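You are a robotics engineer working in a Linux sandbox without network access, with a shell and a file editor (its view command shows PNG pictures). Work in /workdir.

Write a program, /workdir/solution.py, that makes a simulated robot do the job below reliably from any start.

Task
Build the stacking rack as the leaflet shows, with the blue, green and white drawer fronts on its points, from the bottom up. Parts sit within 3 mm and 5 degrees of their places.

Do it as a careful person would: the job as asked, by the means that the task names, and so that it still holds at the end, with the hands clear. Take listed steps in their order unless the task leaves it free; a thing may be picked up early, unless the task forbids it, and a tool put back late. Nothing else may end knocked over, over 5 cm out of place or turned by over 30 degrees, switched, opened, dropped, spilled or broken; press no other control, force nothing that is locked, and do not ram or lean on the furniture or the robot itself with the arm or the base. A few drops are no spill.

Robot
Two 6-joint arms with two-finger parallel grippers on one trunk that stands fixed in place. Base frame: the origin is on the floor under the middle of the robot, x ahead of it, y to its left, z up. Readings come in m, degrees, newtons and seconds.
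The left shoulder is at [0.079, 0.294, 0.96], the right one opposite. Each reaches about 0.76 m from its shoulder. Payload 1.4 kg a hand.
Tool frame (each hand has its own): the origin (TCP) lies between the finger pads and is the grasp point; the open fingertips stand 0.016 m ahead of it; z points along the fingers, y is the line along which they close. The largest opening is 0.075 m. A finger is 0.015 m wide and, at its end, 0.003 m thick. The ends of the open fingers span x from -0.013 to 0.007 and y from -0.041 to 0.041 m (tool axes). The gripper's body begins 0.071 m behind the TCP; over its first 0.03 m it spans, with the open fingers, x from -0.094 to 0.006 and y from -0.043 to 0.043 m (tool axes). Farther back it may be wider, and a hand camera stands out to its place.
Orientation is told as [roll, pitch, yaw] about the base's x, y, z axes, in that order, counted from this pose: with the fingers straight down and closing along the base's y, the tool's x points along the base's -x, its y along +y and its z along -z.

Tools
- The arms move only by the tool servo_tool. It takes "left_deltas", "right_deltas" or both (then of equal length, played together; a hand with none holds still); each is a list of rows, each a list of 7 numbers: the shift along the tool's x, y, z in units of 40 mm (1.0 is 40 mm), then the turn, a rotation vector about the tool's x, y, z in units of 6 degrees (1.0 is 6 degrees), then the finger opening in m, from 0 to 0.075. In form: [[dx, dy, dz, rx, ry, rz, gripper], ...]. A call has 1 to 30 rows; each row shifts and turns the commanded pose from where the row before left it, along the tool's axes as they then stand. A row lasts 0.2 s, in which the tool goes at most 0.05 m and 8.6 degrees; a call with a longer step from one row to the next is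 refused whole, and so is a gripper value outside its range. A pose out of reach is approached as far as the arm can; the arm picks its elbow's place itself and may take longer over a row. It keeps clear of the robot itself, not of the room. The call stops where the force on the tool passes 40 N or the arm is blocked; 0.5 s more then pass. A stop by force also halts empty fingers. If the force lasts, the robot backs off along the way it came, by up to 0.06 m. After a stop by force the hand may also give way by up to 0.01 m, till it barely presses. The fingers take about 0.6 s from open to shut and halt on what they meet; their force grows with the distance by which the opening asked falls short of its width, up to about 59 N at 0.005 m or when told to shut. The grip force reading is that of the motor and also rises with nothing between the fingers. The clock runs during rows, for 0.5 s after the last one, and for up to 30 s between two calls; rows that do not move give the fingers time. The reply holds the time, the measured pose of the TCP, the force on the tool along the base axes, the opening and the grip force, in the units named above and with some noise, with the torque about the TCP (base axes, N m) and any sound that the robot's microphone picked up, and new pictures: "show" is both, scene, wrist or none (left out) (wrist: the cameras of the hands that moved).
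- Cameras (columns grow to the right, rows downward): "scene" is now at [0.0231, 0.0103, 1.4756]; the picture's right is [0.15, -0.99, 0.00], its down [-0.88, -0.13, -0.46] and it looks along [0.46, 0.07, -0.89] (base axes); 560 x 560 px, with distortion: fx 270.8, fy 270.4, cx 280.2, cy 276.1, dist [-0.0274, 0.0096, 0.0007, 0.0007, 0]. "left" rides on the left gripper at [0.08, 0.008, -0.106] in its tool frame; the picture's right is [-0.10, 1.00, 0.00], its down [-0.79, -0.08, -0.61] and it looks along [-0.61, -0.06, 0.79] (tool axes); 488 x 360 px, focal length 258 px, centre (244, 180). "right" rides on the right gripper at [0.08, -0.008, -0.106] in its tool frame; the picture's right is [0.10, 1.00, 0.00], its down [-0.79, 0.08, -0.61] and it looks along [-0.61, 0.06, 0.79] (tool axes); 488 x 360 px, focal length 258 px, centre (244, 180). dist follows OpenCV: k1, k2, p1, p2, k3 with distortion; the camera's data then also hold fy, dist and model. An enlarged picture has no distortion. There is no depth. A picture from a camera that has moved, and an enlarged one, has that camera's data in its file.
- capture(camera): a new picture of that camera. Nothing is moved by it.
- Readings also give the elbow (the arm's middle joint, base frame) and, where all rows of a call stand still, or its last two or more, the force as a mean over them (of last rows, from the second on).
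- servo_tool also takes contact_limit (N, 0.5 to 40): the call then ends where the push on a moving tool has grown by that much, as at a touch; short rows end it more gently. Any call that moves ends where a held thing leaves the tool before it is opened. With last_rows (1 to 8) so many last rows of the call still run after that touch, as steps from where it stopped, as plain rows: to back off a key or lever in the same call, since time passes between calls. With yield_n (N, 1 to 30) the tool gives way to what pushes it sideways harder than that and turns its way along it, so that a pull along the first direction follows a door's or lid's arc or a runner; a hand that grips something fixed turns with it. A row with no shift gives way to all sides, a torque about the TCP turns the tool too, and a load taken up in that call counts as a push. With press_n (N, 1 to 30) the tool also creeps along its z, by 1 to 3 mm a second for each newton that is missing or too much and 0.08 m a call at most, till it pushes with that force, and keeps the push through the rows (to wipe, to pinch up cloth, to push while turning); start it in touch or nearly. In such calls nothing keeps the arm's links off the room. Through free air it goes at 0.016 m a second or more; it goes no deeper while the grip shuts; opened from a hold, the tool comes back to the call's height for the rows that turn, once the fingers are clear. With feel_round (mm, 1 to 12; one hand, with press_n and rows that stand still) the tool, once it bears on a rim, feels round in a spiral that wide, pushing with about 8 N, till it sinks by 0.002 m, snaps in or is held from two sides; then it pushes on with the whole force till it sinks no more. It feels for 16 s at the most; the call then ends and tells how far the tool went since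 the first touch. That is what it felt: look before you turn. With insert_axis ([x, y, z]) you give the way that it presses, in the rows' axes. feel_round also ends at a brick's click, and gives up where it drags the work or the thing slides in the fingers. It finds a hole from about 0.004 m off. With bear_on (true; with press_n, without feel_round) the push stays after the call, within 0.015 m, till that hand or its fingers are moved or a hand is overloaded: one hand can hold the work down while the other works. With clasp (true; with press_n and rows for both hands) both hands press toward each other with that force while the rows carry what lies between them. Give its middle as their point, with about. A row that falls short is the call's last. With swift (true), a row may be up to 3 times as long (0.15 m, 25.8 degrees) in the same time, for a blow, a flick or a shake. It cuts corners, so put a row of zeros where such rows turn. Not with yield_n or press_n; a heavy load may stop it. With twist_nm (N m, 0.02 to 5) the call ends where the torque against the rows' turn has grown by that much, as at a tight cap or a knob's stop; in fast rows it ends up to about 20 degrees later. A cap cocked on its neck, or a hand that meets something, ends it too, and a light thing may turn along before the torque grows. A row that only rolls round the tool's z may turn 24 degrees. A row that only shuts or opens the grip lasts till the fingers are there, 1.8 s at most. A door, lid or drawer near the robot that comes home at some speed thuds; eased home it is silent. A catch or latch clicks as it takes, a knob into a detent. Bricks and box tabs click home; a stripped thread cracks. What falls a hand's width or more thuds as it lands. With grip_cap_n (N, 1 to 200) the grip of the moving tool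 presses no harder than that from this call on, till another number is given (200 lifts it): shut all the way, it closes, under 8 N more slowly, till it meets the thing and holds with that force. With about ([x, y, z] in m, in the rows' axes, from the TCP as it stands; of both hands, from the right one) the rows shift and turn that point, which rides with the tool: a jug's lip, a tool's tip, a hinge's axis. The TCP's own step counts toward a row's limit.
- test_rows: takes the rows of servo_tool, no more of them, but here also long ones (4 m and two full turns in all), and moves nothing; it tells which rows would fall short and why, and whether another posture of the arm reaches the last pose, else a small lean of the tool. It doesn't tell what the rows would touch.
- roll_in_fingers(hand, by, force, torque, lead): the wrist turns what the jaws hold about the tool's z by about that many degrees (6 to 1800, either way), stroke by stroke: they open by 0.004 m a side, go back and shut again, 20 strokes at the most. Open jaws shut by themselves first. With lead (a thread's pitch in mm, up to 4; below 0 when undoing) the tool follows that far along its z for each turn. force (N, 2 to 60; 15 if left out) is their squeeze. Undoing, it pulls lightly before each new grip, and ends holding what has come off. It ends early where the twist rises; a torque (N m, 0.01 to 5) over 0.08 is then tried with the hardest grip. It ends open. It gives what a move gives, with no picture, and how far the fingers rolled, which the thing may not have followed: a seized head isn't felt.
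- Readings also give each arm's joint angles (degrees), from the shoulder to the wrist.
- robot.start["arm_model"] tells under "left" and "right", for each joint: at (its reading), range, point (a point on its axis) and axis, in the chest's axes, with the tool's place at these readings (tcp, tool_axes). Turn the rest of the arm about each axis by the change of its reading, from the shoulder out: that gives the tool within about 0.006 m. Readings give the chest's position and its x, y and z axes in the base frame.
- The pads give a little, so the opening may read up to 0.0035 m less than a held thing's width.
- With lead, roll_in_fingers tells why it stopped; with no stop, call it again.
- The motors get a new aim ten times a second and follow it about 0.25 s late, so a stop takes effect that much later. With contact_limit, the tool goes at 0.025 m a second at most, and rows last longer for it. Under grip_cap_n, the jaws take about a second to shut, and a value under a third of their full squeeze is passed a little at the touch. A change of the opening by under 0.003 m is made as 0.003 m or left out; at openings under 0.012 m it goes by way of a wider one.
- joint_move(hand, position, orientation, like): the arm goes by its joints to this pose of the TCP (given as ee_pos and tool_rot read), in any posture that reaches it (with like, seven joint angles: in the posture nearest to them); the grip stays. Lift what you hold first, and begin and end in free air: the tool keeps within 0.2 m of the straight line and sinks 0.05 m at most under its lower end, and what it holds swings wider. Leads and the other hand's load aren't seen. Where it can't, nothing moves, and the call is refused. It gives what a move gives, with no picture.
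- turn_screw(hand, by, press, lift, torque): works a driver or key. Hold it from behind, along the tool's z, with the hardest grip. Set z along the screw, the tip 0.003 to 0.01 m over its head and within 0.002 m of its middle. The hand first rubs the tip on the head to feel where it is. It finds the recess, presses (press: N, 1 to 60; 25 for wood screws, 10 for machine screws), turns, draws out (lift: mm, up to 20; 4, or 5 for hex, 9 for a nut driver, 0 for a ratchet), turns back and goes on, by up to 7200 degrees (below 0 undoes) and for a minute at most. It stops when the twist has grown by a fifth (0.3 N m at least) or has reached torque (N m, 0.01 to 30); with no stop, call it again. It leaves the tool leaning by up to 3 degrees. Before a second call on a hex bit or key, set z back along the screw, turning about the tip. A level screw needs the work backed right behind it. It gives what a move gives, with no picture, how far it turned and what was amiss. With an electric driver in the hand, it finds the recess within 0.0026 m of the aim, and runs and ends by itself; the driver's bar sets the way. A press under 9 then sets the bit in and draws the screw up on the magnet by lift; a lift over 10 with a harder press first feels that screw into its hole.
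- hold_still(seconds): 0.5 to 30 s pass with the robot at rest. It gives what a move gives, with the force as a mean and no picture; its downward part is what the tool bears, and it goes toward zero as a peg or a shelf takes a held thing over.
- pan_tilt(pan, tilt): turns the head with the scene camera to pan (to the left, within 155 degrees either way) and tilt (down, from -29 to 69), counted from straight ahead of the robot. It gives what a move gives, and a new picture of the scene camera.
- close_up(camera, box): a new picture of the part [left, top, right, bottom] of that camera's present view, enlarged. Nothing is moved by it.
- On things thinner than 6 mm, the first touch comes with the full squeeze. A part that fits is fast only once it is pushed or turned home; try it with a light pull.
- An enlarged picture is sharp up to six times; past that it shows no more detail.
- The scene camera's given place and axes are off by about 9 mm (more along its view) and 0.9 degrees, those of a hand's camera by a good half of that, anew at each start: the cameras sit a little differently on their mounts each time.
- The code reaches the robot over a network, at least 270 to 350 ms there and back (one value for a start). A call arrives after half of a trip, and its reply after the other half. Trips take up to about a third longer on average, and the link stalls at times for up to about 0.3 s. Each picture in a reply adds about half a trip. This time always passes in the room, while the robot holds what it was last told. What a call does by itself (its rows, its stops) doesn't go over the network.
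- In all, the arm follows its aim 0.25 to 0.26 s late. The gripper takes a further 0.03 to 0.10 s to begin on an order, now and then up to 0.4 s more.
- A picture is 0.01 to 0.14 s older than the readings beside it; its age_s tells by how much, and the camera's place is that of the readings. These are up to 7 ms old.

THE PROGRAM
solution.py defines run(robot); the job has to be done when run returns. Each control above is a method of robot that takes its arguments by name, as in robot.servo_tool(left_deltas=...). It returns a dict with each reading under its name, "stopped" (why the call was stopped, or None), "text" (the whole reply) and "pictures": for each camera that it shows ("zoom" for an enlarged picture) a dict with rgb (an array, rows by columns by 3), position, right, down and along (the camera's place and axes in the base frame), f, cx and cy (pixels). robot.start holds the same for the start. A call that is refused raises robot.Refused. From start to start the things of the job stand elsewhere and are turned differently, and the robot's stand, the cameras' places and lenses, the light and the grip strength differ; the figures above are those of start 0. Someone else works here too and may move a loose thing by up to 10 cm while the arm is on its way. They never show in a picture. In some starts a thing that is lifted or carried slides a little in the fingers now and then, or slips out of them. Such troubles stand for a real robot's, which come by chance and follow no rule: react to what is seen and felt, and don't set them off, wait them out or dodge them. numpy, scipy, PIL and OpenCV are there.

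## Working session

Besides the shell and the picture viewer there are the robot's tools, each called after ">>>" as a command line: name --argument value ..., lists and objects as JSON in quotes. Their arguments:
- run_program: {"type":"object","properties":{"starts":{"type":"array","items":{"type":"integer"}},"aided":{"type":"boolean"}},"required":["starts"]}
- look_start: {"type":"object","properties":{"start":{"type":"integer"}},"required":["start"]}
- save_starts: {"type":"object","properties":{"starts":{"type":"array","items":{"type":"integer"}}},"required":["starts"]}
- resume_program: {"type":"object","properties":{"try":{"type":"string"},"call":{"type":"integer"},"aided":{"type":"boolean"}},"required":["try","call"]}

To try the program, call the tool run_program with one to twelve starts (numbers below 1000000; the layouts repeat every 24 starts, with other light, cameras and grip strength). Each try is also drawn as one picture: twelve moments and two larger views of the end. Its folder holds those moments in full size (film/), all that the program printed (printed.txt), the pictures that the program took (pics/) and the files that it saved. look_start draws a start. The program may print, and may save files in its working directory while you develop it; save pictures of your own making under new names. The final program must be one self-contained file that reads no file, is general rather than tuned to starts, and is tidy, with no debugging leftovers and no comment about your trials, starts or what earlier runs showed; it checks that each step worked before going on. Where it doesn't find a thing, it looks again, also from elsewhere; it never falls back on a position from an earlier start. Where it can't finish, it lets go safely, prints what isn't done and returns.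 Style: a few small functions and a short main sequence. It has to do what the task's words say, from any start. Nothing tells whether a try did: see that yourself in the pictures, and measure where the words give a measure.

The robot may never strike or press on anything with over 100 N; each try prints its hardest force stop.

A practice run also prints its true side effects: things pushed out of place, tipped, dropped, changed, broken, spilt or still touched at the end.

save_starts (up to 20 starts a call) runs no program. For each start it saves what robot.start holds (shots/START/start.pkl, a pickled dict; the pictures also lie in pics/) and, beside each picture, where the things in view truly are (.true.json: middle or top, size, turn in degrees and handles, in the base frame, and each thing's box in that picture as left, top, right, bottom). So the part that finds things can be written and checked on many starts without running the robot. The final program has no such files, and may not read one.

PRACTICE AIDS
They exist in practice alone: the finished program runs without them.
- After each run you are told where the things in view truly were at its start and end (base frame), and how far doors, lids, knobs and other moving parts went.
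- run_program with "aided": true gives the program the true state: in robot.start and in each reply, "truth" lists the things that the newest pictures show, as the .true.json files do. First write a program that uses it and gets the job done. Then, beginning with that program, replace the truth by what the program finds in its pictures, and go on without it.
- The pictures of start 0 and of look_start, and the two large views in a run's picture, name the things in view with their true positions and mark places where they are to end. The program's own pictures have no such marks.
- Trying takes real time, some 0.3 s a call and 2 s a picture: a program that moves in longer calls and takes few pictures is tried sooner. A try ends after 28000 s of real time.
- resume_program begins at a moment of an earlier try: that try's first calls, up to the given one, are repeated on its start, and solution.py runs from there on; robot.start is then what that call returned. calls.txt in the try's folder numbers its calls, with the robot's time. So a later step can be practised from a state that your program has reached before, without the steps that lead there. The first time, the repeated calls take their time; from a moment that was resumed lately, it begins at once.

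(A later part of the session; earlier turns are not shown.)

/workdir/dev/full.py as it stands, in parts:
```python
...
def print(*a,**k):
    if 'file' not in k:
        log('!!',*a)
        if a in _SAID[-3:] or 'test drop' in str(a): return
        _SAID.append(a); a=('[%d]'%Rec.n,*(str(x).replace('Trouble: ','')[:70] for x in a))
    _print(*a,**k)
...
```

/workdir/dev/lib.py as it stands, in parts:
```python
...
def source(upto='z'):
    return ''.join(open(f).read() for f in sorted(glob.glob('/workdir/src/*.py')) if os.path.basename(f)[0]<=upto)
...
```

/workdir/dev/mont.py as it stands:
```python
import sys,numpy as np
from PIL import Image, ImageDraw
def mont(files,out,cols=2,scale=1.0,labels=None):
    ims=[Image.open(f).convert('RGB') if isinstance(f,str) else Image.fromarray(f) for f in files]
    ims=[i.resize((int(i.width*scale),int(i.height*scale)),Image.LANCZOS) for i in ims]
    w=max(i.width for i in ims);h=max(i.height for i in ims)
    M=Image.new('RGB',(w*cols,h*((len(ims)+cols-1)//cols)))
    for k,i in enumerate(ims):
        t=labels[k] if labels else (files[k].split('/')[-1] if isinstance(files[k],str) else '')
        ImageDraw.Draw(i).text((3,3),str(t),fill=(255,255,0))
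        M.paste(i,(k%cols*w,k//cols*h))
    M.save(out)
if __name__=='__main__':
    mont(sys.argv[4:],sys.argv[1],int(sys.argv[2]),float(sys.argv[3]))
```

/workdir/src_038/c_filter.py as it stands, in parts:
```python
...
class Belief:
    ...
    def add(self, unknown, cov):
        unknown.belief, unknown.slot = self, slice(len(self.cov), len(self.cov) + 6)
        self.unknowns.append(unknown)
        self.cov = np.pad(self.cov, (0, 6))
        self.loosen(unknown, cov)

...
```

View /workdir/v/a.png

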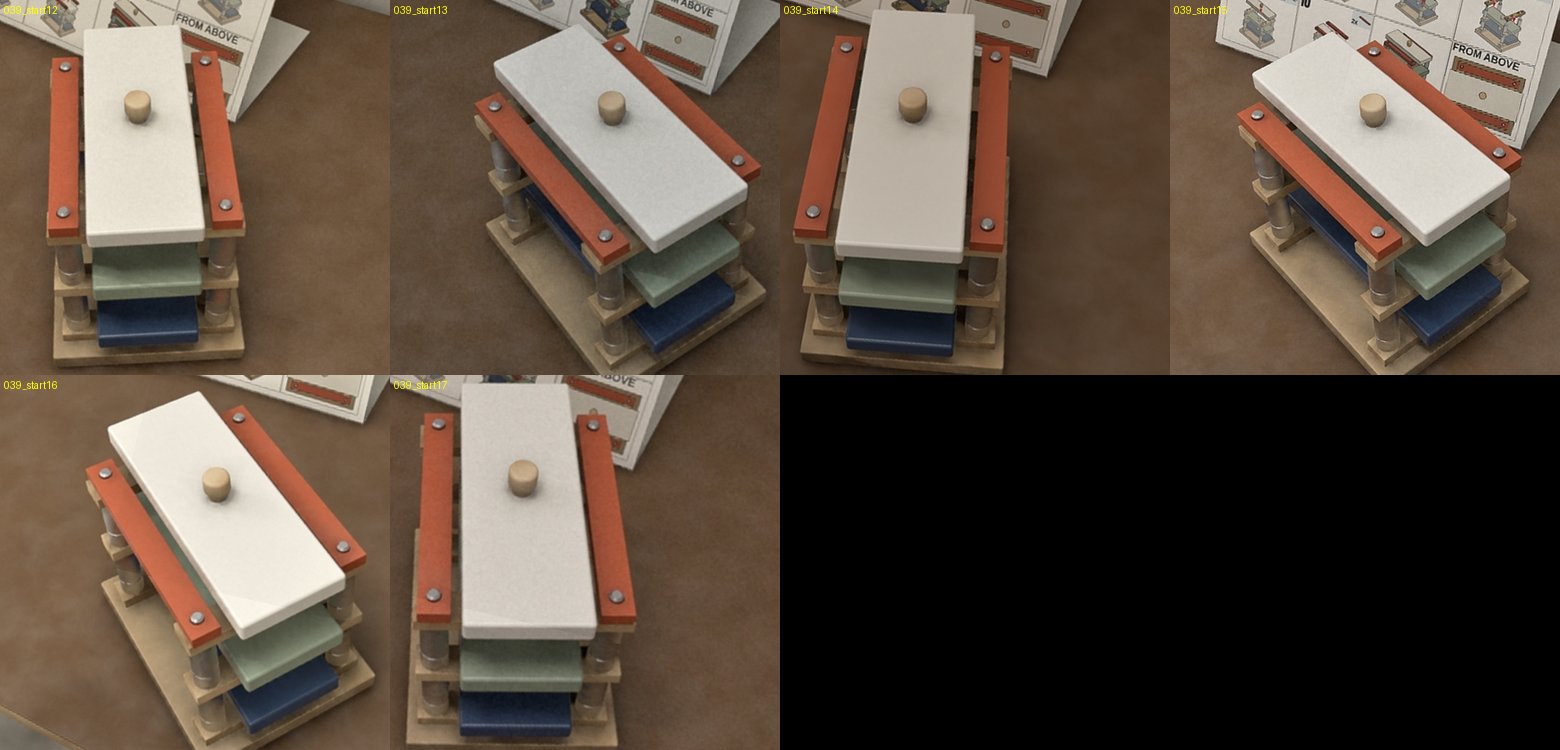

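```bash
cd /workdir; cat src/a_geometry.py; tail -n +76 src/b_shapes.py; cat src/c_filter.py src/d_vision.py
```

```text
"""Builds the stacking rack: rails, drawer fronts, posts and ties, in the leaflet's order.

One Kalman filter holds the poses of the parts, the cameras' places and the arms' errors, and is
fed by matching the parts' edges in the pictures. A planner picks grips, resting places and paths
that are in reach and clear of everything, and each move is checked by sight.
"""
import collections
import contextlib
import functools
import itertools

import cv2
import numpy as np
from scipy.ndimage import gaussian_filter1d
from scipy.spatial.transform import Rotation
from scipy.stats import siegelslopes

cv2.setNumThreads(1)
MM, DEG = 0.001, np.pi / 180
X, Y, Z = np.eye(3)


class Trouble(Exception):
    """A step did not work."""


# ---------------------------------------------------------------- poses

def shift(x=0.0, y=0.0, z=0.0):
    x, y, z = np.broadcast_arrays(x, y, z)
    pose = np.tile(np.eye(4), x.shape + (1, 1))
    pose[..., 0, 3], pose[..., 1, 3], pose[..., 2, 3] = x, y, z
    return pose


def turn(axis, angle):
    """Rotation about the x (0), y (1) or z (2) axis."""
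    i, j = (axis + 1) % 3, (axis + 2) % 3
    pose = np.tile(np.eye(4), np.shape(angle) + (1, 1))
    pose[..., i, i] = pose[..., j, j] = np.cos(angle)
    pose[..., j, i] = np.sin(angle)
    pose[..., i, j] = -pose[..., j, i]
    return pose


def from_step(step):
    """The pose that a shift and a rotation vector stand for."""
    pose = shift(*step[:3])
    pose[:3, :3] = Rotation.from_rotvec(np.array(step[3:])).as_matrix()
    return pose


def to_step(pose):
    return np.r_[pose[:3, 3], Rotation.from_matrix(pose[:3, :3]).as_rotvec()]


def invert(pose):
    return np.linalg.inv(pose)


def apply(pose, points):
    return points @ np.swapaxes(pose[..., :3, :3], -1, -2) + pose[..., None, :3, 3]


def upright(pose):
    return shift(*pose[:3, 3])


def bearing(vectors):
    return np.arctan2(vectors[..., 1], vectors[..., 0])


def adjoint(pose):
    """Carries a small motion from the pose's own axes to its parent's."""
    out = np.zeros((6, 6))
    out[:3, :3] = out[3:, 3:] = pose[:3, :3]
    out[:3, 3:] = np.cross(pose[:3, 3], pose[:3, :3].T).T
    return out


def norm(vectors):
    return np.sqrt(np.einsum('...i,...i', vectors, vectors))


def unit(vectors):
    return vectors / np.maximum(norm(vectors), 1e-12)[..., None]


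def spread(x, y, z, rx, ry, rz):
    """Covariance of a pose, from deviations in mm and degrees."""
    return np.diag(np.r_[np.array([x, y, z]) * MM, np.array([rx, ry, rz]) * DEG] ** 2)


# ---------------------------------------------------------------- kinematics

class Linkage:
    """An arm's ideal geometry: base turn, three pitch joints, side tilt and roll."""

    def __init__(self, model, chest):
        hub, shoulder, _, elbow, wrist, side, _ = np.array(model['point']) + chest
        axes, at = np.array(model['axis']), np.array(model['at']) * DEG
        self.hub = np.r_[hub[:2], shoulder[2]]
        self.neck = norm(shoulder - self.hub)
        self.upper, self.fore = norm(elbow - shoulder), norm(wrist - elbow)
        self.bend = at[3] - np.arccos(unit(elbow - shoulder) @ unit(wrist - elbow))
        centre = side - axes[5] * (axes[5] @ (side - wrist))
        self.drop = norm(centre - wrist)
        self.hand = np.array(model['tool_axes']) @ (np.array(model['tcp']) + chest - centre)
        ranges = np.array(model['range'])[[0, 1, 3, 4, 5, 6]] * DEG
        ranges[0], ranges[2, 0], ranges[4] = (-2.0, 2.0), self.bend, ranges[4] - np.pi / 2
        self.low, self.high = ranges.T

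    def frames(self, q):
        """The six joints' frames and the tool's, for any array of joint angles."""
        q = np.moveaxis(q, -1, 0)
        return list(itertools.accumulate([
            shift(*self.hub) @ turn(2, q[0]), shift(self.neck) @ turn(1, q[1]),
            shift(z=self.upper) @ turn(1, q[2] - self.bend), shift(z=self.fore) @ turn(1, q[3] + self.bend),
            shift(z=self.drop) @ turn(0, q[4]), turn(2, q[5]), shift(*self.hand)], np.matmul))

    def forward(self, q):
        return self.frames(q)[-1]

    def screws(self, q):
        """The motion of the tool that each joint causes, one column a joint."""
        return np.array([adjoint(f)[:, 3 + a] for f, a in zip(self.frames(q), (2, 1, 1, 1, 0, 2))]).T

    def inverse(self, pose):
        """Joint angles with the elbow up; a pose too far away gives an elbow beyond straight."""
        rot = pose[..., :3, :3]
        x, y, z = np.moveaxis(pose[..., :3, 3] - rot @ self.hand - self.hub, -1, 0)
        heading = np.arctan2(y, x)
        c, s = np.cos(heading), np.sin(heading)
        across = c[..., None] * rot[..., 1, :] - s[..., None] * rot[..., 0, :]
        pitch = np.arctan2(c * rot[..., 0, 2] + s * rot[..., 1, 2], rot[..., 2, 2]) % (2 * np.pi)
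        out, up = np.hypot(x, y) - self.neck - self.drop * np.sin(pitch), z - self.drop * np.cos(pitch)
        stretch = (out ** 2 + up ** 2 - self.upper ** 2 - self.fore ** 2) / (2 * self.upper * self.fore)
        elbow = np.arccos(np.clip(stretch, -1, 1)) - np.arccosh(np.clip(stretch, 1, 3))
        lean = np.arctan2(out, up) - np.arctan2(self.fore * np.sin(elbow), self.upper + self.fore * np.cos(elbow))
        return np.stack([heading, lean, elbow + self.bend, pitch - lean - elbow - self.bend,
                         np.arcsin(np.clip(-across[..., 2], -1, 1)), np.arctan2(across[..., 0], across[..., 1])], -1)
        self.ground = np.array([[*centre, (half / counts).max()] for centre in itertools.product(x, y, z)])


def tipped(axis, angle, middle, height):
    """The pose of a part that has tipped over about the axis, with its middle at that height."""
    return shift(z=height * MM) @ turn(axis, angle * DEG) @ shift(z=-middle * MM)


PINS = [(x, y) for x in (-85, 85) for y in (-64, 64)]
POINTS = (-28.5, 28.5)
SHAPES = {
    'base': Shape([slab(230, 176, 20), *(rod(x, y, 20, 48, 5) for x, y in PINS)],
                  [*rounded(slab_edges(230, 176, 20, 2), 2), *(edge for x, y in PINS for edge in pin_edges(x, y, 20, 48))]),
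    'rail': Shape([slab(158, 26, 12), *(rod(x, 0, 12, 22, 5) for x in POINTS)],
                  [*slab_edges(158, 26, 12), *hole_edges(-64), *hole_edges(64),
                   *(edge for x in POINTS for edge in point_edges(x))]),
    'tie': Shape([slab(200, 25, 12)], [*slab_edges(200, 25, 12), *hole_edges(-85), *hole_edges(85)]),
    'post': Shape([rod(0, 0, 0, 62, 11), rod(0, 0, 62, 90, 5)],
                  [*barrel_edges(0, 0, 0, 62, 11), ring_edge(0, 0, 0, 11, -90, 0), ring_edge(0, 0, 19, 11, 0, 0),
                   ring_edge(0, 0, 62, 11, 0, 90), *pin_edges(0, 0, 62, 90)]),
    'front': Shape([slab(240, 90, 18), rod(0, 0, 18, 42, 11)],
                   [*rounded(slab_edges(240, 90, 18, 2), 2), *rounded([ring_edge(0, 0, 38.2, 7.9, 0, 90)], 3),
                    *barrel_edges(0, 0, 29, 39, 10.9), ring_edge(0, 0, 18, 8, 0, 0)]),
}
TIPPED = {'rail': [tipped(0, angle, 6, height) for angle, height in ((90, 13), (-90, 13), (138.5, 13), (-138.5, 13), (180, 16))],
          'tie': [tipped(0, 90, 6, 12.5)], 'post': [tipped(1, angle, 31, 11) for angle in (90, -90)]}


# ---------------------------------------------------------------- what is known, and how well

class Belief:
    """The shared covariance of all unknowns; each unknown owns six numbers of it."""

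    def __init__(self):
        self.cov = np.zeros((0, 0))
        self.unknowns = []

    def add(self, unknown, cov):
        unknown.belief, unknown.slot = self, slice(len(self.cov), len(self.cov) + 6)
        self.unknowns.append(unknown)
        self.cov = np.pad(self.cov, (0, 6))
        self.loosen(unknown, cov)

    def loosen(self, unknown, cov, keep=1.0):
        """Keeps a share of what was known of the unknown, and adds doubt."""
        self.cov[unknown.slot] *= keep
        self.cov[:, unknown.slot] *= keep
        self.cov[unknown.slot, unknown.slot] += cov

    def fuse(self, jacobian, information, pull):
        cross = self.cov @ jacobian.T
        gain = cross @ np.linalg.inv(np.eye(6) + information @ jacobian @ cross)
        self.cov -= gain @ information @ cross.T
        self.cov = (self.cov + self.cov.T) / 2
        for unknown in self.unknowns:
            unknown.correct(gain[unknown.slot] @ pull)


class Angles:
    """Six unknown joint errors."""

    def __init__(self, belief, cov):
        self.value = np.zeros(6)
        belief.add(self, cov)

    def correct(self, step):
        self.value = self.value + step


class Frame:
    """An unknown pose, given in its parent's axes."""

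    def __init__(self, belief, parent, local, cov):
        self.parent, self.local = parent, local
        belief.add(self, cov)

    def correct(self, step):
        if step.any():
            self.local = self.local @ from_step(step)

    def pose(self):
        return self.parent.pose() @ self.local if self.parent else self.local

    def jacobian(self):
        """How the unknowns move this frame."""
        out = self.parent.jacobian() if self.parent else np.zeros((6, len(self.belief.cov)))
        out[:, self.slot] += adjoint(self.pose())
        return out

    def carry(self, cov, axes):
        """A covariance that is given at another pose, in this frame's own terms."""
        move = adjoint(invert(self.pose()) @ axes)
        return move @ cov @ move.T

    def attach(self, parent, pose, cov, axes):
        self.parent, self.local = parent, invert(parent.pose()) @ pose
        self.belief.loosen(self, self.carry(cov, axes), keep=0.0)


class Part(Frame):
    """A part of the rack. It is loose, held by an arm, or fitted on the base for a step.

    The parent of a loose part is the table only if it lies flat on that; else it is the base.
    """

    def __init__(self, table, name):
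        super().__init__(table.belief, table, np.eye(4), np.zeros((6, 6)))
        self.name, self.kind = name, name.split()[-1]
        self.shape = SHAPES[self.kind]
        self.found, self.step, self.misses, self.laid = False, None, 0, False

    def placed(self):
        return self.shape, self.pose()

    def planned(self):
        """The same, but a fitted part counts as right in its seat; the fingers can nudge it that far."""
        return self.shape, self.parent.pose() @ self.step.seat if self.step else self.pose()

    def ends(self, pose):
        return apply(pose, np.outer([-0.8, 0.8], X) * self.shape.solids[0, 3])

    def tipped(self):
        return bool(self.pose()[2, 2] < 0.5)

    def lost(self):
        return not self.step and (self.misses > 1 or not self.found)

    def slides(self):
        """Whether it lies on something with no pin or finger to hold it."""
        return type(self.parent) in (Frame, Part) and (self.kind == 'front' or not self.step)

    def doubt(self, cov):
        """A covariance that is given in upright axes, in the part's own terms."""
        return self.carry(cov, upright(self.pose()))


class Solids:
    """The solids of some shapes, at their poses."""

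    def __init__(self, placed):
        placed = list(placed)
        self.poses = np.array([pose @ shift(*row[:3]) for shape, pose in placed for row in shape.solids]).reshape(-1, 4, 4)
        self.sizes = np.array([row[3:] for shape, _ in placed for row in shape.solids]).reshape(-1, 4)

    def distance(self, points, limit):
        """Signed distance from each point to the nearest solid, up to the limit."""
        flat = points.reshape(-1, 3)
        best = np.full(len(flat), limit)
        for pose, size in zip(self.poses, self.sizes):
            reach = np.abs(pose[:3, :3]) @ (size[:3] + size[3] * (X + Y)) + limit
            near = np.flatnonzero(np.abs(flat[:, 2] - pose[2, 3]) < reach[2])
            near = near[(np.abs(flat[near, :2] - pose[:2, 3]) < reach[:2]).all(1)]
            if len(near):
                x, y, z = (np.abs((flat[near] - pose[:3, 3]) @ pose[:3, :3]) - size[:3]).T
                best[near] = np.minimum(best[near], corner_distance(corner_distance(x, y) - size[3], z))
        return best.reshape(points.shape[:-1])

    def hide(self, eye, points):
        """Which points lie behind a solid, as seen from the eye."""
        hidden = np.zeros(len(points), bool)
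        for pose, size in zip(self.poses, self.sizes):
            start, rays = (eye - pose[:3, 3]) @ pose[:3, :3], (points - eye) @ pose[:3, :3] + 1e-12
            half = size[:3] + size[3] * (X + Y) - 0.8 * MM
            a, b = (-half - start) / rays, (half - start) / rays
            enter, leave = np.minimum(a, b).max(1).clip(0), np.maximum(a, b).min(1).clip(None, 1)
            hit = enter < leave
            if size[3] and hit.any():
                nearest = np.clip(-(rays[:, :2] @ start[:2]) / norm(rays[:, :2]) ** 2, enter, leave)
                hit &= norm(start[:2] + nearest[:, None] * rays[:, :2]) < half[0]
            hidden |= hit
        return hidden


def corner_distance(a, b):
    return np.hypot(np.maximum(a, 0), np.maximum(b, 0)) + np.minimum(np.maximum(a, b), 0)


# ---------------------------------------------------------------- matching edges

class View:
    """A pinhole picture and the frame of the camera that took it."""

    def __init__(self, picture, camera):
        self.rgb, self.camera, self.f = np.ascontiguousarray(picture['rgb']), camera, picture['f']
        self.centre = np.array([picture['cx'], picture['cy']]) - 0.5
        self.size = np.array(self.rgb.shape[1::-1])
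        sample = self.rgb[::4, ::4]
        mix = np.array([[1, 1, 1], [3, 0, -3], [-2, 4, -2]]) / (3 * np.median(sample[sample > 0]))
        self.colour = cv2.transform(self.rgb.astype(np.float32), mix.astype(np.float32))
        self.faint, self.gaps = self.find_edges()

    def find_edges(self):
        """The contrast that counts as an edge, and for eight directions the way to the nearest one."""
        smooth = cv2.GaussianBlur(self.colour, (0, 0), 0.8)
        dx, dy = (cv2.Sobel(smooth, -1, *order, scale=1 / 8) for order in ((1, 0), (0, 1)))
        xx, yy, xy = (np.einsum('ijk,ijk->ij', a, b) for a, b in ((dx, dx), (dy, dy), (dx, dy)))
        strength, angle = np.sqrt(xx + yy), np.arctan2(2 * xy, xx - yy) / 2
        faint = max(0.012, 2.2 * float(np.percentile(strength[::3, ::3][strength[::3, ::3] > 0], 35)))
        gradient = [(np.minimum(strength / faint, 200) * 100 * f(angle)).astype(np.int16) for f in (np.cos, np.sin)]
        ridge = cv2.Canny(*gradient, 100, 160, L2gradient=True) > 0
        gaps = []
        for direction in np.arange(8) * np.pi / 8:
            along = ridge.copy()
            along[ridge] = np.abs(np.cos(angle[ridge] - direction)) > 0.92
            gap = cv2.distanceTransform((~along).astype(np.uint8), cv2.DIST_L2, 3)
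            gaps.append(np.minimum(4 * gap, 255).astype(np.uint8))
        return faint, np.array(gaps)

    def project(self, local):
        """Pixels of points that are given in the camera's axes."""
        return local[..., :2] / np.maximum(local[..., 2:], 1e-3) * self.f + self.centre

    def shows(self, pixels, border=4):
        return ((pixels > border) & (pixels < self.size - 1 - border)).all(-1)

    def outline(self, shape, pose, solids, balls):
        """Points and tangents, in the shape's axes, of its edges that this view should show."""
        eye = self.camera.pose()
        points, tangents, normal_a, normal_b, radius = np.split(shape.edges, [3, 6, 9, 12], 1)
        sight = (invert(pose) @ eye)[:3, 3] - points
        offsets = radius * unit(np.cross(tangents, sight))
        points, normals = points + offsets, np.array([normal_a, normal_b])
        widths = (normals * sight).sum(-1) * self.f * 10 * MM / norm(sight) ** 2
        keep = np.where(radius[:, 0], ((normals * offsets).sum(-1) >= 0).all(0), widths.max(0) > 2)
        keep &= ~((widths > 0.4) & (widths < 2)).any(0)
        keep &= norm(np.cross(tangents, unit(sight))) > 0.3
        world = apply(pose, points)
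        keep &= self.shows(self.project(apply(invert(eye), world)))
        keep[keep] = ~solids.hide(eye[:3, 3], world[keep])
        if keep.any() and len(balls):
            rays, offsets = world[keep] - eye[:3, 3], balls[:, :3] - eye[:3, 3]
            nearest = np.clip(rays @ offsets.T / norm(rays)[:, None] ** 2, 0, 1)
            keep[keep] = (norm(nearest[..., None] * rays[:, None] - offsets) > balls[:, 3] + 2 * MM).all(1)
        return points[keep], tangents[keep]

    def linearise(self, pose, points, tangents):
        """Pixels, edge normals, and how a small motion of the pose moves the pixels."""
        relative = invert(self.camera.pose()) @ pose
        local = apply(relative, points)
        lens = np.zeros((len(points), 2, 3))
        lens[:, 0, 0] = lens[:, 1, 1] = 1
        lens[:, :, 2] = -local[:, :2] / local[:, 2:]
        lens = lens * (self.f / local[:, 2, None, None]) @ relative[:3, :3]
        normals = unit(np.einsum('ijk,ik->ij', lens, tangents))[:, ::-1] * [1, -1]
        return self.project(local), normals, np.concatenate([lens, np.cross(points[:, None], lens)], 2)

    def search(self, pose, points, tangents, cov):
        """The motion of the pose, within the covariance, that best lays the points on edges."""
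        every = 1 + len(points) // 120
        pixels, normals, slopes = self.linearise(pose, points[::every], tangents[::every])
        root = np.linalg.cholesky(cov + 1e-14 * np.eye(6))
        slopes = slopes @ root
        gram = np.einsum('ijk,ijl->kl', slopes, slopes) / len(slopes)
        reach = np.sqrt(np.trace(gram))
        if reach < 1.0:
            return np.zeros(6)
        directions = np.round(np.arctan2(normals[:, 1], normals[:, 0]) / np.pi * 8).astype(int) % 8
        random = np.random.default_rng(0)
        tries = random.standard_normal((int(np.clip(200 * reach, 300, 3000)), 6)) * 1.2
        tries[0] = 0
        for blur in np.geomspace(max(reach / 3, 1.2), 1.0, 2 + int(1.5 * np.log2(reach))):
            moved = (pixels + 0.5).astype(np.float32) + (tries @ slopes.reshape(-1, 6).T).reshape(len(tries), -1, 2)
            u, v = (np.clip(moved[..., i], 0, self.size[i] - 1).astype(np.int32) for i in (0, 1))
            closeness = np.exp(-0.5 * (np.arange(256) / 4 / blur) ** 2)
            scores = closeness[self.gaps[directions, v, u]].mean(1) - 0.004 * norm(tries) ** 2
            best = tries[np.argsort(-scores)[:20]]
            scatter = np.linalg.cholesky(np.linalg.inv(4 * np.eye(6) + 4 * gram / blur ** 2))
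            tries = np.r_[best, np.repeat(best, 20, 0) + random.standard_normal((400, 6)) @ scatter.T]
        return root @ best[0]

    def nearest_edges(self, pixels, normals, reach):
        """For each pixel, the way along its normal to the best edge; NaN where there is none."""
        steps = np.arange(-reach - 2.5, reach + 2.6, 0.5)
        spots = (pixels[:, None, None] + steps[:, None, None] * normals[:, None, None]
                 + np.array([-1.2, 0, 1.2])[:, None] * (normals[:, ::-1] * [1, -1])[:, None, None])
        spots = spots.reshape(len(pixels), -1, 2).astype(np.float32)
        profile = cv2.remap(self.colour, spots, None, cv2.INTER_LINEAR, borderMode=cv2.BORDER_REPLICATE)
        profile = profile.reshape(len(pixels), len(steps), 3, 3).mean(2)
        slope = 2 * norm(gaussian_filter1d(profile, 1.4, axis=1, order=1))
        before, here, after = slope[:, :-2], slope[:, 1:-1], slope[:, 2:]
        peaks = (here > before) & (here >= after) & (here > self.faint) & (np.abs(steps[1:-1]) <= reach)
        ways = steps[1:-1] + 0.25 * (before - after) / np.minimum(before - 2 * here + after, -1e-9)
        best = (peaks * here * np.exp(-(steps[1:-1] / reach) ** 2)).argmax(1)
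        return np.where(peaks.any(1), ways[np.arange(len(pixels)), best], np.nan)

    def fit(self, pose, points, tangents, cov, search_cov):
        """Fits the pose to the picture: the share of points on edges, the motion, and its evidence."""
        step = self.search(pose, points, tangents, search_cov)
        for reach, tolerance in ((3, 1.0), (2, 0.6), (2, 0.5)):
            pixels, normals, slopes = self.linearise(pose @ from_step(step), points, tangents)
            misses = self.nearest_edges(pixels, normals, reach)
            matched = np.isfinite(misses)
            slopes = np.einsum('ij,ijk->ik', normals, slopes)[matched]
            wanted = misses[matched] + slopes @ step
            noise = (0.25 ** 2 + (norm(slopes[:, :3]) * 0.15 * MM) ** 2) * max(3, matched.sum() / 12)
            for _ in range(3):
                weights = 1 / noise / (1 + ((wanted - slopes @ step) / tolerance) ** 2)
                information, pull = (slopes.T * weights) @ slopes, (slopes.T * weights) @ wanted
                step = cov @ np.linalg.solve(np.eye(6) + information @ cov, pull)
        share = np.exp(-0.5 * (wanted - slopes @ step) ** 2).sum() / len(points)
        return share, step, information, pull
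```

```bash
cd /workdir; cat src/f_survey.py; python3 -m pyflakes --version 2>&1 | head -1; python3 -m pycodestyle --version 2>&1 | head -1
```

```text
# ---------------------------------------------------------------- finding things from above

WOOD, STEEL = (0.55, -0.07, 0.05), (0.55, -0.47, -0.01)
UNPLACED = spread(20, 20, 0.1, 0.05, 0.05, 5)
FLAT, LEANING = spread(4, 4, 0.1, 0.05, 0.05, 3), spread(6, 6, 6, 14, 8, 5)
# Tint against the table (light, red over blue, green); length, width and height of that face; poses.
LOOKS = {
    'blue front': [((-0.05, -0.89, -0.03), (240, 90, 18), [np.eye(4)])],
    'green front': [((0.52, -0.38, 0.10), (240, 90, 18), [np.eye(4)])],
    'white front': [((0.90, -0.42, 0.01), (240, 90, 18), [np.eye(4)])],
    'base': [(WOOD, (230, 176, 14), [np.eye(4)])],
    'tie': [((0.28, 0.40, -0.16), (200, 25, 12), [np.eye(4), *TIPPED['tie']])],
    'rail': [(WOOD, (158, 26, 12), [np.eye(4), *TIPPED['rail']])],
    'post': [(STEEL, (20, 20, 62), [np.eye(4)]), (STEEL, (62, 18, 14), TIPPED['post'])],
}


def top_view(view, height):
    """The picture laid on a level plane, as tints against the table; NaN outside the picture."""
    local = apply(invert(view.camera.pose()), np.dstack([GRID, np.full(GRID.shape[:2], height)]).reshape(-1, 3))
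    pixels = view.project(local).reshape(GRID.shape).astype(np.float32)
    light = np.log(cv2.remap(cv2.GaussianBlur(view.rgb, (0, 0), 0.8), pixels, None, cv2.INTER_LINEAR) + np.float32(1))
    tints = light @ np.array([[1 / 3, 1, -0.5], [1 / 3, 0, 1], [1 / 3, -1, -0.5]], np.float32)
    tints[~view.shows(pixels)] = np.nan
    middle = tints[view.shows(pixels) & (np.abs(GRID - [0.55, 0.15]) < [0.25, 0.55]).all(-1)]
    return tints - (np.median(middle[middle[:, 1] >= np.percentile(middle[:, 1], 25)], 0) if len(middle) else np.nan)


def likeness(tints, tint):
    """How near the tints are to a part's; steel varies much in brightness."""
    tolerance = np.float32([0.36 if tint is STEEL else 0.22, 0.16, 0.06])
    return np.nan_to_num(np.exp(-norm((tints - np.float32(tint)) / tolerance) ** 4 / 4))


def patches(likely, length, width):
    """Places and headings at which a patch of that size stands out, the clearest first."""
    half = np.array([length, width]) * MM / 2 / CELL
    steps = np.arange(-int(norm(half + 3)), int(norm(half + 3)) + 1)
    offsets = np.stack(np.meshgrid(steps, steps, indexing='ij'), -1)
    best, headings = np.zeros_like(likely), np.zeros_like(likely)
    for heading in np.arange(0, 180, 4 if length > width else 180) * DEG:
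        beyond = np.abs(offsets @ turn(2, heading)[:2, :2]) - half
        beyond = beyond.max(-1) if length > width else norm(offsets) - half[0]
        inside, rim = beyond < 0, (beyond > 0.8) & (beyond < 2.2 + width / 25)
        score = cv2.filter2D(likely, -1, (inside / inside.sum() - rim / rim.sum()).astype(np.float32))
        headings[score > best] = heading
        best = np.maximum(best, score)
    while best.max() > 0.3:
        cell = np.unravel_index(best.argmax(), best.shape)
        place = shift(*GRID[cell]) @ turn(2, headings[cell])
        yield place
        best[(np.abs((GRID - GRID[cell]) @ place[:2, :2]) < np.maximum(half * CELL * 0.8, 0.012)).all(-1)] = 0


class Sighting:
    """A shape's pose in a picture, the share of its edges that match, and the weight of that evidence."""

    def __init__(self, pose, share=0.0, count=1, evidence=None, on_table=False):
        self.pose, self.share, self.evidence, self.on_table = pose, share, evidence, on_table
        self.weight = (share - 0.65 + 0.08 * on_table) * count


class Search:
    """Looks in one picture for parts of one name whose places are not known."""

    def __init__(self, world, view, name, balls=NO_BALLS):
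        self.world, self.view, self.name, self.balls = world, view, name, balls
        self.shape, self.eye = SHAPES[name.split()[-1]], view.camera.pose()[:3, 3]
        self.ground = (world.inland > 0) & ((world.leeway > 0.03) | (name in ('base', *FRONTS)))

    def outline(self, pose):
        solids = Solids([(self.shape, pose), *map(Part.placed, self.world.known())])
        return self.view.outline(self.shape, pose, solids, self.balls)

    def claimed(self):
        """Which pixels lie on the edges of the rack."""
        mask, solids = np.zeros(self.view.size[::-1], np.uint8), self.world.solids()
        for part in self.world.known(*self.world.loose()):
            points, tangents = self.view.outline(*part.placed(), solids, self.balls)
            ends = points[:, None] + tangents[:, None] * [[-2.5 * MM], [2.5 * MM]]
            pixels = self.view.project(apply(invert(self.view.camera.pose()) @ part.pose(), ends))
            cv2.polylines(mask, list(np.round(pixels).astype(np.int32)), False, 1, 3)
        return mask > 0

    def rested(self, pose, reach):
        """The pose, slid along the line of sight till it bears on both sides of its middle; None if it can't."""
        poses = shift(*np.outer(unit(pose[:3, 3] - self.eye), sorted(np.arange(-reach, reach + MM, 3 * MM), key=abs))) @ pose
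        points, solid = self.shape.edges[:, :3], self.shape.solids[0]
        world = apply(poses, points)
        gaps = np.minimum(world[..., 2] - self.world.table.pose()[2, 3], self.world.solids().distance(world, 0.03))
        gaps -= np.abs(self.shape.edges[:, 12]) * (pose[2, 2] < 0.9)
        half = (points - solid[:3])[:, solid[3:6].argmax() * (pose[2, 2] < 0.9)] > 0
        bears = np.maximum(gaps[:, half].min(1), gaps[:, ~half].min(1)) < 12 * MM
        return next(iter(poses[bears & (gaps.min(1) > -2.5 * MM)]), None)

    def flat(self, place, rest):
        """Fits the shape as lying level at about that place."""
        pose, outline = place @ rest, self.outline(place @ rest)
        if len(outline[0]) < 30:
            return Sighting(pose)
        from_place, from_table = (adjoint(invert(pose) @ axes) for axes in (place, self.world.table.pose()))
        cov = from_place @ FLAT @ from_place.T
        camera = from_table @ self.world.relation(self.view, self.world.table)[1] @ from_table.T
        sight = np.r_[unit(self.eye - pose[:3, 3]) @ pose[:3, :3], 0, 0, 0]
        depth = np.outer(sight, sight) * (sight @ camera @ sight)
        share, step, information, pull = self.view.fit(pose, *outline, cov + camera, cov + depth)
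        step = cov @ np.linalg.solve(cov + camera, step)
        return Sighting(pose @ from_step(step), share, len(outline[0]), (information, pull - information @ step),
                        place[2, 3] < self.world.table.pose()[2, 3] + MM)

    def leaning(self, place, rest):
        """Fits the shape as resting anyhow on other things. The rack's own edges are no evidence for it."""
        pose = place @ rest
        for cov in (LEANING, LEANING / 4):
            points, tangents = self.outline(pose)
            u, v = np.round(self.view.project(apply(invert(self.view.camera.pose()) @ pose, points))).astype(int).T
            own = ~self.claimed[v, u]
            if own.sum() < 30:
                return Sighting(pose)
            from_place = adjoint(invert(pose) @ place)
            share, step = self.view.fit(pose, points[own], tangents[own], *[from_place @ cov @ from_place.T] * 2)[:2]
            pose = pose @ from_step(step)
        rested = self.rested(pose, 24 * MM) if share > 0.65 else None
        return Sighting(pose) if rested is None else Sighting(rested, share, own.sum())

    def anyhow(self, place, rests):
        """The likeliest of all the ways in which a fallen part may lie at the place."""
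        level = [self.flat(place, rest) for rest in rests if rest[2, 2] > -0.9]
        level = [seen for seen in level if seen.on_table or seen.share > 0.65 and self.rested(seen.pose, 0) is not None]
        return max([*level, *(self.leaning(place, rest) for rest in rests)], key=lambda seen: seen.weight)

    def unexplained(self, middle, alike):
        """Whether a part may be there: in nothing, behind nothing, and not just one of those alike that is farther off."""
        solids, alike = self.world.solids(), Solids(part.placed() for part in self.world.known() if part.name in alike)
        ray = middle + np.outer(np.arange(0, 0.3, 3 * MM), unit(middle - self.eye))
        first = (solids.distance(ray, 0.01) < 0).argmax()
        return (solids.distance(middle, 0.01) > 0 and alike.distance(ray[first], 0.01) > 0
                and self.ground[cells(middle)] and not solids.hide(self.eye, middle + 6 * MM * Z))

    def sightings(self, level=0.0, fallen=None):
        """The parts at that level, found by colour and confirmed by their edges.

        They stand upright, unless the pose is given from which one may have fallen.
        """
        world, region = self.world, self.ground
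        if level and fallen is not None:
            region = (np.abs((GRID - world.base.pose()[:2, 3]) @ world.base.pose()[:2, :2]) < [0.22, 0.19]).all(-1)
        for tint, (length, width, height), rests in LOOKS[self.name][:1 if fallen is None else None]:
            likely = likeness(top_view(self.view, world.table.pose()[2, 3] + level + height * MM), tint) * region
            places = itertools.islice(patches(likely, length, width), 24)
            places = (world.table.pose() @ shift(z=level) @ place for place in places)
            places = (place for place in places if self.unexplained(apply(place, np.outer(0.7 * height * MM, Z)),
                                                                    ['rail', 'base'] if tint is WOOD else [self.name]))
            for place in places if fallen is None else [*places, shift(z=level) @ world.levelled(fallen)]:
                seen = self.flat(place, rests[0]) if fallen is None else self.anyhow(place, rests)
                if (seen.share > 0.65 and not world.mirage(seen.pose)
                        and self.unexplained(apply(seen.pose, self.shape.solids[:1, :3]), [self.name])):
                    yield seen

    def adopt(self, part, seen):
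        """Takes the part to be lying where it was sighted."""
        world = self.world
        doubt = UNPLACED if seen.evidence else LEANING
        part.attach(world.table if seen.on_table else world.base, seen.pose, doubt, upright(seen.pose))
        part.found, part.step, part.misses, part.laid = True, None, 0, False
        if seen.evidence:
            world.belief.fuse(world.relation(self.view, part)[0], *seen.evidence)


def take_stock(world, view, names):
    """Seeks the missing parts of those names as they were laid out: upright on the table."""
    for search in (Search(world, view, name) for name in names):
        for part, seen in zip([part for part in world.missing() if part.name == search.name], search.sightings()):
            search.adopt(part, seen)


def detect(world, view, least, balls=NO_BALLS, rivals=()):
    """Seeks each missing part anywhere. A find needs the least weight, and a better share than its rival old pose."""
    for part in sorted(world.missing(), key=lambda part: bool(part.step)):
        search = Search(world, view, part.name, balls)
        finds = [search.sightings(level, part.pose()) for level in world.levels()] if world.base.found else [search.sightings()]
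        finds = [seen for seen in itertools.chain(*finds) if seen.weight > least and seen.share > dict(rivals).get(part, 0) + 0.08]
        if finds:
            search.adopt(part, max(finds, key=lambda seen: seen.weight))


def lies_otherwise(world, view, part, share, balls):
    """Whether a close view shows a long part to lean or to lie on another face; if so, that is adopted."""
    if share > 0.8 or not (part.kind in ('rail', 'tie') or part.tipped()):
        return False
    search = Search(world, view, part.name, balls)
    middle = part.pose() @ shift(*part.shape.solids[0, :3]) @ turn(1, np.pi / 2 * (part.kind == 'post'))
    place = shift(z=max(middle[2, 3] - world.table.pose()[2, 3] - 16 * MM, 0)) @ world.levelled(middle)
    part.found = False
    seen = search.anyhow(place, LOOKS[part.name][-1][2])
    part.found = True
    if seen.share < max(0.7, share + 0.12) or seen.pose[:, 2] @ part.pose()[:, 2] > np.cos(5 * DEG):
        return False
    search.adopt(part, seen)
    return True


def detect_rack(world, view):
    """Seeks a rack that is no longer in its place, by its topmost plate."""
    base, plate = world.base, world.plate()
    rack = [base, *(part for part in world.known() if part.parent is base)]
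    lift = invert(base.pose()) @ plate.pose()
    for part in rack:
        part.found = False
    for seen in itertools.islice(Search(world, view, plate.name).sightings(lift[2, 3]), 1):
        pose = seen.pose @ turn(2, np.pi * (seen.pose[:, 0] @ plate.pose()[:, 0] < 0)) @ shift(z=-lift[2, 3])
        base.attach(world.table, pose, UNPLACED / 100, pose)
    for part in rack:
        part.found = True


def first_line(mask):
    """The straight line on which most rows of the mask begin."""
    rows = np.flatnonzero(mask.any(1))[::3]
    return np.poly1d(siegelslopes(mask[rows].argmax(1), rows)[:2])


def map_table(world, view):
    """Maps how far each spot is from the table's edges and from tall things that are not parts."""
    top = world.table.pose()[2, 3]
    light, red, green = np.moveaxis(np.nan_to_num(top_view(view, top), nan=9), -1, 0)
    bare = (np.abs(light + 0.1) < 0.45) & (np.abs(red) < 0.2) & (np.abs(green) < 0.08)
    points = np.dstack([GRID, np.full(GRID.shape[:2], top + MM)]).reshape(-1, 3)
    covered = world.solids().hide(view.camera.pose()[:3, 3], points).reshape(bare.shape)
    usual = bare | (cv2.dilate(covered.astype(np.uint8), np.ones((7, 7))) > 0)
    wide = cv2.morphologyEx(cv2.medianBlur(usual.astype(np.uint8), 5), cv2.MORPH_OPEN, np.ones((25, 25)))
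    labels = cv2.connectedComponents(wide)[1]
    wide = labels == np.bincount(labels[covered], minlength=1).argmax()
    rows = slice(cells(np.array([0.7, 0]))[0])
    row, column = np.indices(wide.shape)
    table = ((row > first_line(wide.T)(column)) & (column > first_line(wide[rows])(row))
             & (column[:, ::-1] > first_line(wide[rows, ::-1])(row))).astype(np.uint8)
    strange = cv2.morphologyEx(cv2.medianBlur(table & ~usual, 5), cv2.MORPH_OPEN, np.ones((13, 13)))
    world.inland = cv2.distanceTransform(table, cv2.DIST_L2, 5) * CELL
    world.leeway = cv2.distanceTransform(1 - strange, cv2.DIST_L2, 5).clip(0, 100) * CELL


def mosaic(robot, camera, columns, rows, width, height):
    """One sharp picture, pieced together from enlarged pictures of the boxes at those columns and rows."""
    tiles = [robot.close_up(camera=camera, box=[u, v, u + width, v + height])['pictures']['zoom']
             for v in rows for u in columns]
    f, middle = tiles[1]['f'], np.array([900.0, 600.0])
    rgb = np.zeros((1200, 1800, 3), np.uint8)
    for tile in tiles:
        scale = f / tile['f']
        warp = np.c_[scale * np.eye(2), middle - 0.5 - scale * (np.array([tile['cx'], tile['cy']]) - 0.5)]
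        cv2.warpAffine(tile['rgb'], warp, rgb.shape[1::-1], rgb, cv2.INTER_LINEAR, cv2.BORDER_TRANSPARENT)
    left, top, width, height = cv2.boundingRect(rgb.max(2))
    return dict(tiles[1], rgb=rgb[top:top + height, left:left + width], cx=middle[0] - left, cy=middle[1] - top)


def camera_pose(picture):
    pose = shift(*picture['position'])
    pose[:3, :3] = Rotation.from_matrix(np.stack([picture[key] for key in ('right', 'down', 'along')], 1)).as_matrix()
    return pose
python3.13: No module named pyflakes
python3.13: No module named pycodestyle
```

```bash
cd /workdir/dev; cat > lint.py <<'E'
import ast,re,collections,sys
from lib import source
s=source(); t=ast.parse(s); L=s.split('\n')
print('lines',len(L),'over120',[(i+1,len(l)) for i,l in enumerate(L) if len(l)>120])
loads=collections.Counter(); attrs=collections.Counter(); stores=set()
for n in ast.walk(t):
    if isinstance(n,ast.Name) and isinstance(n.ctx,ast.Load): loads[n.id]+=1
    if isinstance(n,ast.Attribute):
        if isinstance(n.ctx,ast.Load): attrs[n.attr]+=1
        else: stores.add(n.attr)
top=[]
for n in t.body:
    if isinstance(n,(ast.FunctionDef,ast.ClassDef)): top.append(n.name)
    elif isinstance(n,ast.Assign): top+=[x.id for x in ast.walk(n.targets[0]) if isinstance(x,ast.Name)]
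    elif isinstance(n,(ast.Import,ast.ImportFrom)): top+=[a.asname or a.name for a in n.names]
print('unused top',[x for x in top if not loads[x]])
print('unused methods',[f.name for c in t.body if isinstance(c,ast.ClassDef) for f in c.body if isinstance(f,ast.FunctionDef) and not attrs[f.name] and f.name!='__init__'])
print('unused attrs',[a for a in stores if not attrs[a]])
import builtins
for f in ast.walk(t):
    if isinstance(f,ast.FunctionDef):
        st={x.id for x in ast.walk(f) if isinstance(x,ast.Name) and isinstance(x.ctx,ast.Store)}|{a.arg for x in ast.walk(f) if isinstance(x,ast.arguments) for a in x.args+([x.vararg] if x.vararg else [])}
        ld={x.id for x in ast.walk(f) if isinstance(x,ast.Name) and isinstance(x.ctx,ast.Load)}
        if st-ld-{'_','self'}: print('unused local',f.name,st-ld-{'_','self'})
        if st&set(top): print('shadows',f.name,st&set(top))
        if f.end_lineno-f.lineno>26: print('long',f.name,f.end_lineno-f.lineno)
E
python3 lint.py
```

```text
lines 2183 over120 [(229, 124), (241, 129), (358, 123), (750, 125), (796, 123), (844, 128), (845, 131), (999, 127), (1116, 122), (1190, 124), (1231, 125), (1247, 126), (1315, 123), (1333, 122), (1454, 124), (1507, 121), (1554, 122), (1812, 126), (1849, 127), (1884, 122), (1918, 121), (1955, 122), (1961, 121), (2051, 126), (2083, 121)]
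unused top ['run']
unused methods []
unused attrs []
shadows fuse {'pull'}
shadows fit {'pull'}
shadows align {'pull'}
shadows flat {'pull'}
long route 28
long fit 40
```

```bash
cd /workdir; awk 'length>120 {print FILENAME":"FNR": "$0}' src/*.py
```

```text
src/b_shapes.py:88:                   [*rounded(slab_edges(230, 176, 20, 2), 2), *(edge for x, y in PINS for edge in pin_edges(x, y, 20, 48))]),
src/b_shapes.py:100: TIPPED = {'rail': [tipped(0, angle, 6, height) for angle, height in ((90, 13), (-90, 13), (138.5, 13), (-138.5, 13), (180, 16))],
src/c_filter.py:116:         self.poses = np.array([pose @ shift(*row[:3]) for shape, pose in placed for row in shape.solids]).reshape(-1, 4, 4)
src/f_survey.py:90:         poses = shift(*np.outer(unit(pose[:3, 3] - self.eye), sorted(np.arange(-reach, reach + MM, 3 * MM), key=abs))) @ pose
src/f_survey.py:136:         """Whether a part may be there: in nothing, behind nothing, and not just one of those alike that is farther off."""
src/f_survey.py:184:         finds = [search.sightings(level, part.pose()) for level in world.levels()] if world.base.found else [search.sightings()]
src/f_survey.py:185:         finds = [seen for seen in itertools.chain(*finds) if seen.weight > least and seen.share > dict(rivals).get(part, 0) + 0.08]
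src/g_arm.py:76:         out[:, self.offset.slot] = out[:, self.drift.slot] = adjoint(self.root.pose()) @ self.linkage.screws(self.true(self.q))
src/g_arm.py:193:             moves = np.array([up * Z - back * out for up in (0, 0.03, 0.06, 0.1, 0.15, 0.21) for back in (0, 0.06, 0.14)])
src/h_plan.py:24:         rows = [row for row in rows if (own.distance(apply(row[0], HAND[:, :3]), 0.05) > HAND[:, 3] + 5 * MM).all()] or rows
src/h_plan.py:65:     'front': Grips('front', 2, [grip_row(0, 0, 22, heading, pitch, 22, abs(np.cos(heading * DEG)) ** 0.5 * (pitch / 32) ** 2)
src/h_plan.py:81:                                *fallen_rows(TIPPED['post'][0], (0,), 3.5, 22, lambda lean: RELAY * (lean < 30), (-40, 0, 40)),
src/h_plan.py:149:         costs[..., askew] += scene.ground_cost(ground(grips.shape, poses[:, None, None] @ grips.swings[askew, 1:], 5 * MM))
src/h_plan.py:167:     def __init__(self, above, tolerance, push, limit, slack=9.0, drop=0, sight=30, gape=GAPE, pinned=False, threading=()):
src/i_hands.py:16: SPIRAL = np.array([shift(*turn(2, i * 45 * DEG)[:3, 0] * size * 6.5 * MM) @ turn(2, np.sin(i * 72 * DEG) * size * 2.5 * DEG)
src/i_hands.py:69:     check_place(arm, approach(arm, entry(), 0.07, opening), part, LEANING if part.parent.parent else NUDGED, anyhow=True)
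src/i_hands.py:116:     gaps = world.clearance(arm.balls(q, arm.width + descent.gape), Solids(other.planned() for other in world.known(part)))
src/j_job.py:117:         return [(self.base.shape, self.rack_pose()), *((SHAPES[step.kind], self.rack_pose() @ step.seat) for step in earlier)]
src/j_job.py:154:             tilt, (spots, gaps) = invert(rest) @ let, free_spots(self.world, part.shape, rest, later.fixed, avoid, self.random)
src/j_job.py:189:                 for heading in ahead + np.array([0, -25, 25]) * DEG if cost + min(picks.min(), relay) < best.cost else ():
src/j_job.py:223:         """How awkward the hardest of the top seats is, for each pose of the base; failing all else, nearer is better."""
src/j_job.py:260:         cost, spot, _ = self.find_spot(part, Grips(part.kind, len(arm.grips.turns), [row], arm.grips.rests), picks, avoid)
src/j_job.py:266:         """Works on one of some parts that cannot be gripped as they lie. On the rack, the front may have to give way."""
src/j_job.py:356:         space = np.r_[hold.entry_space(part.pose()), seated.space(seat, step.descent.gape), ground(part.shape, seat[None], 0)]
src/j_job.py:388:         """Attends to a loose part on the step's pins, which may sit right after all or need a push. Gives True if so."""
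```

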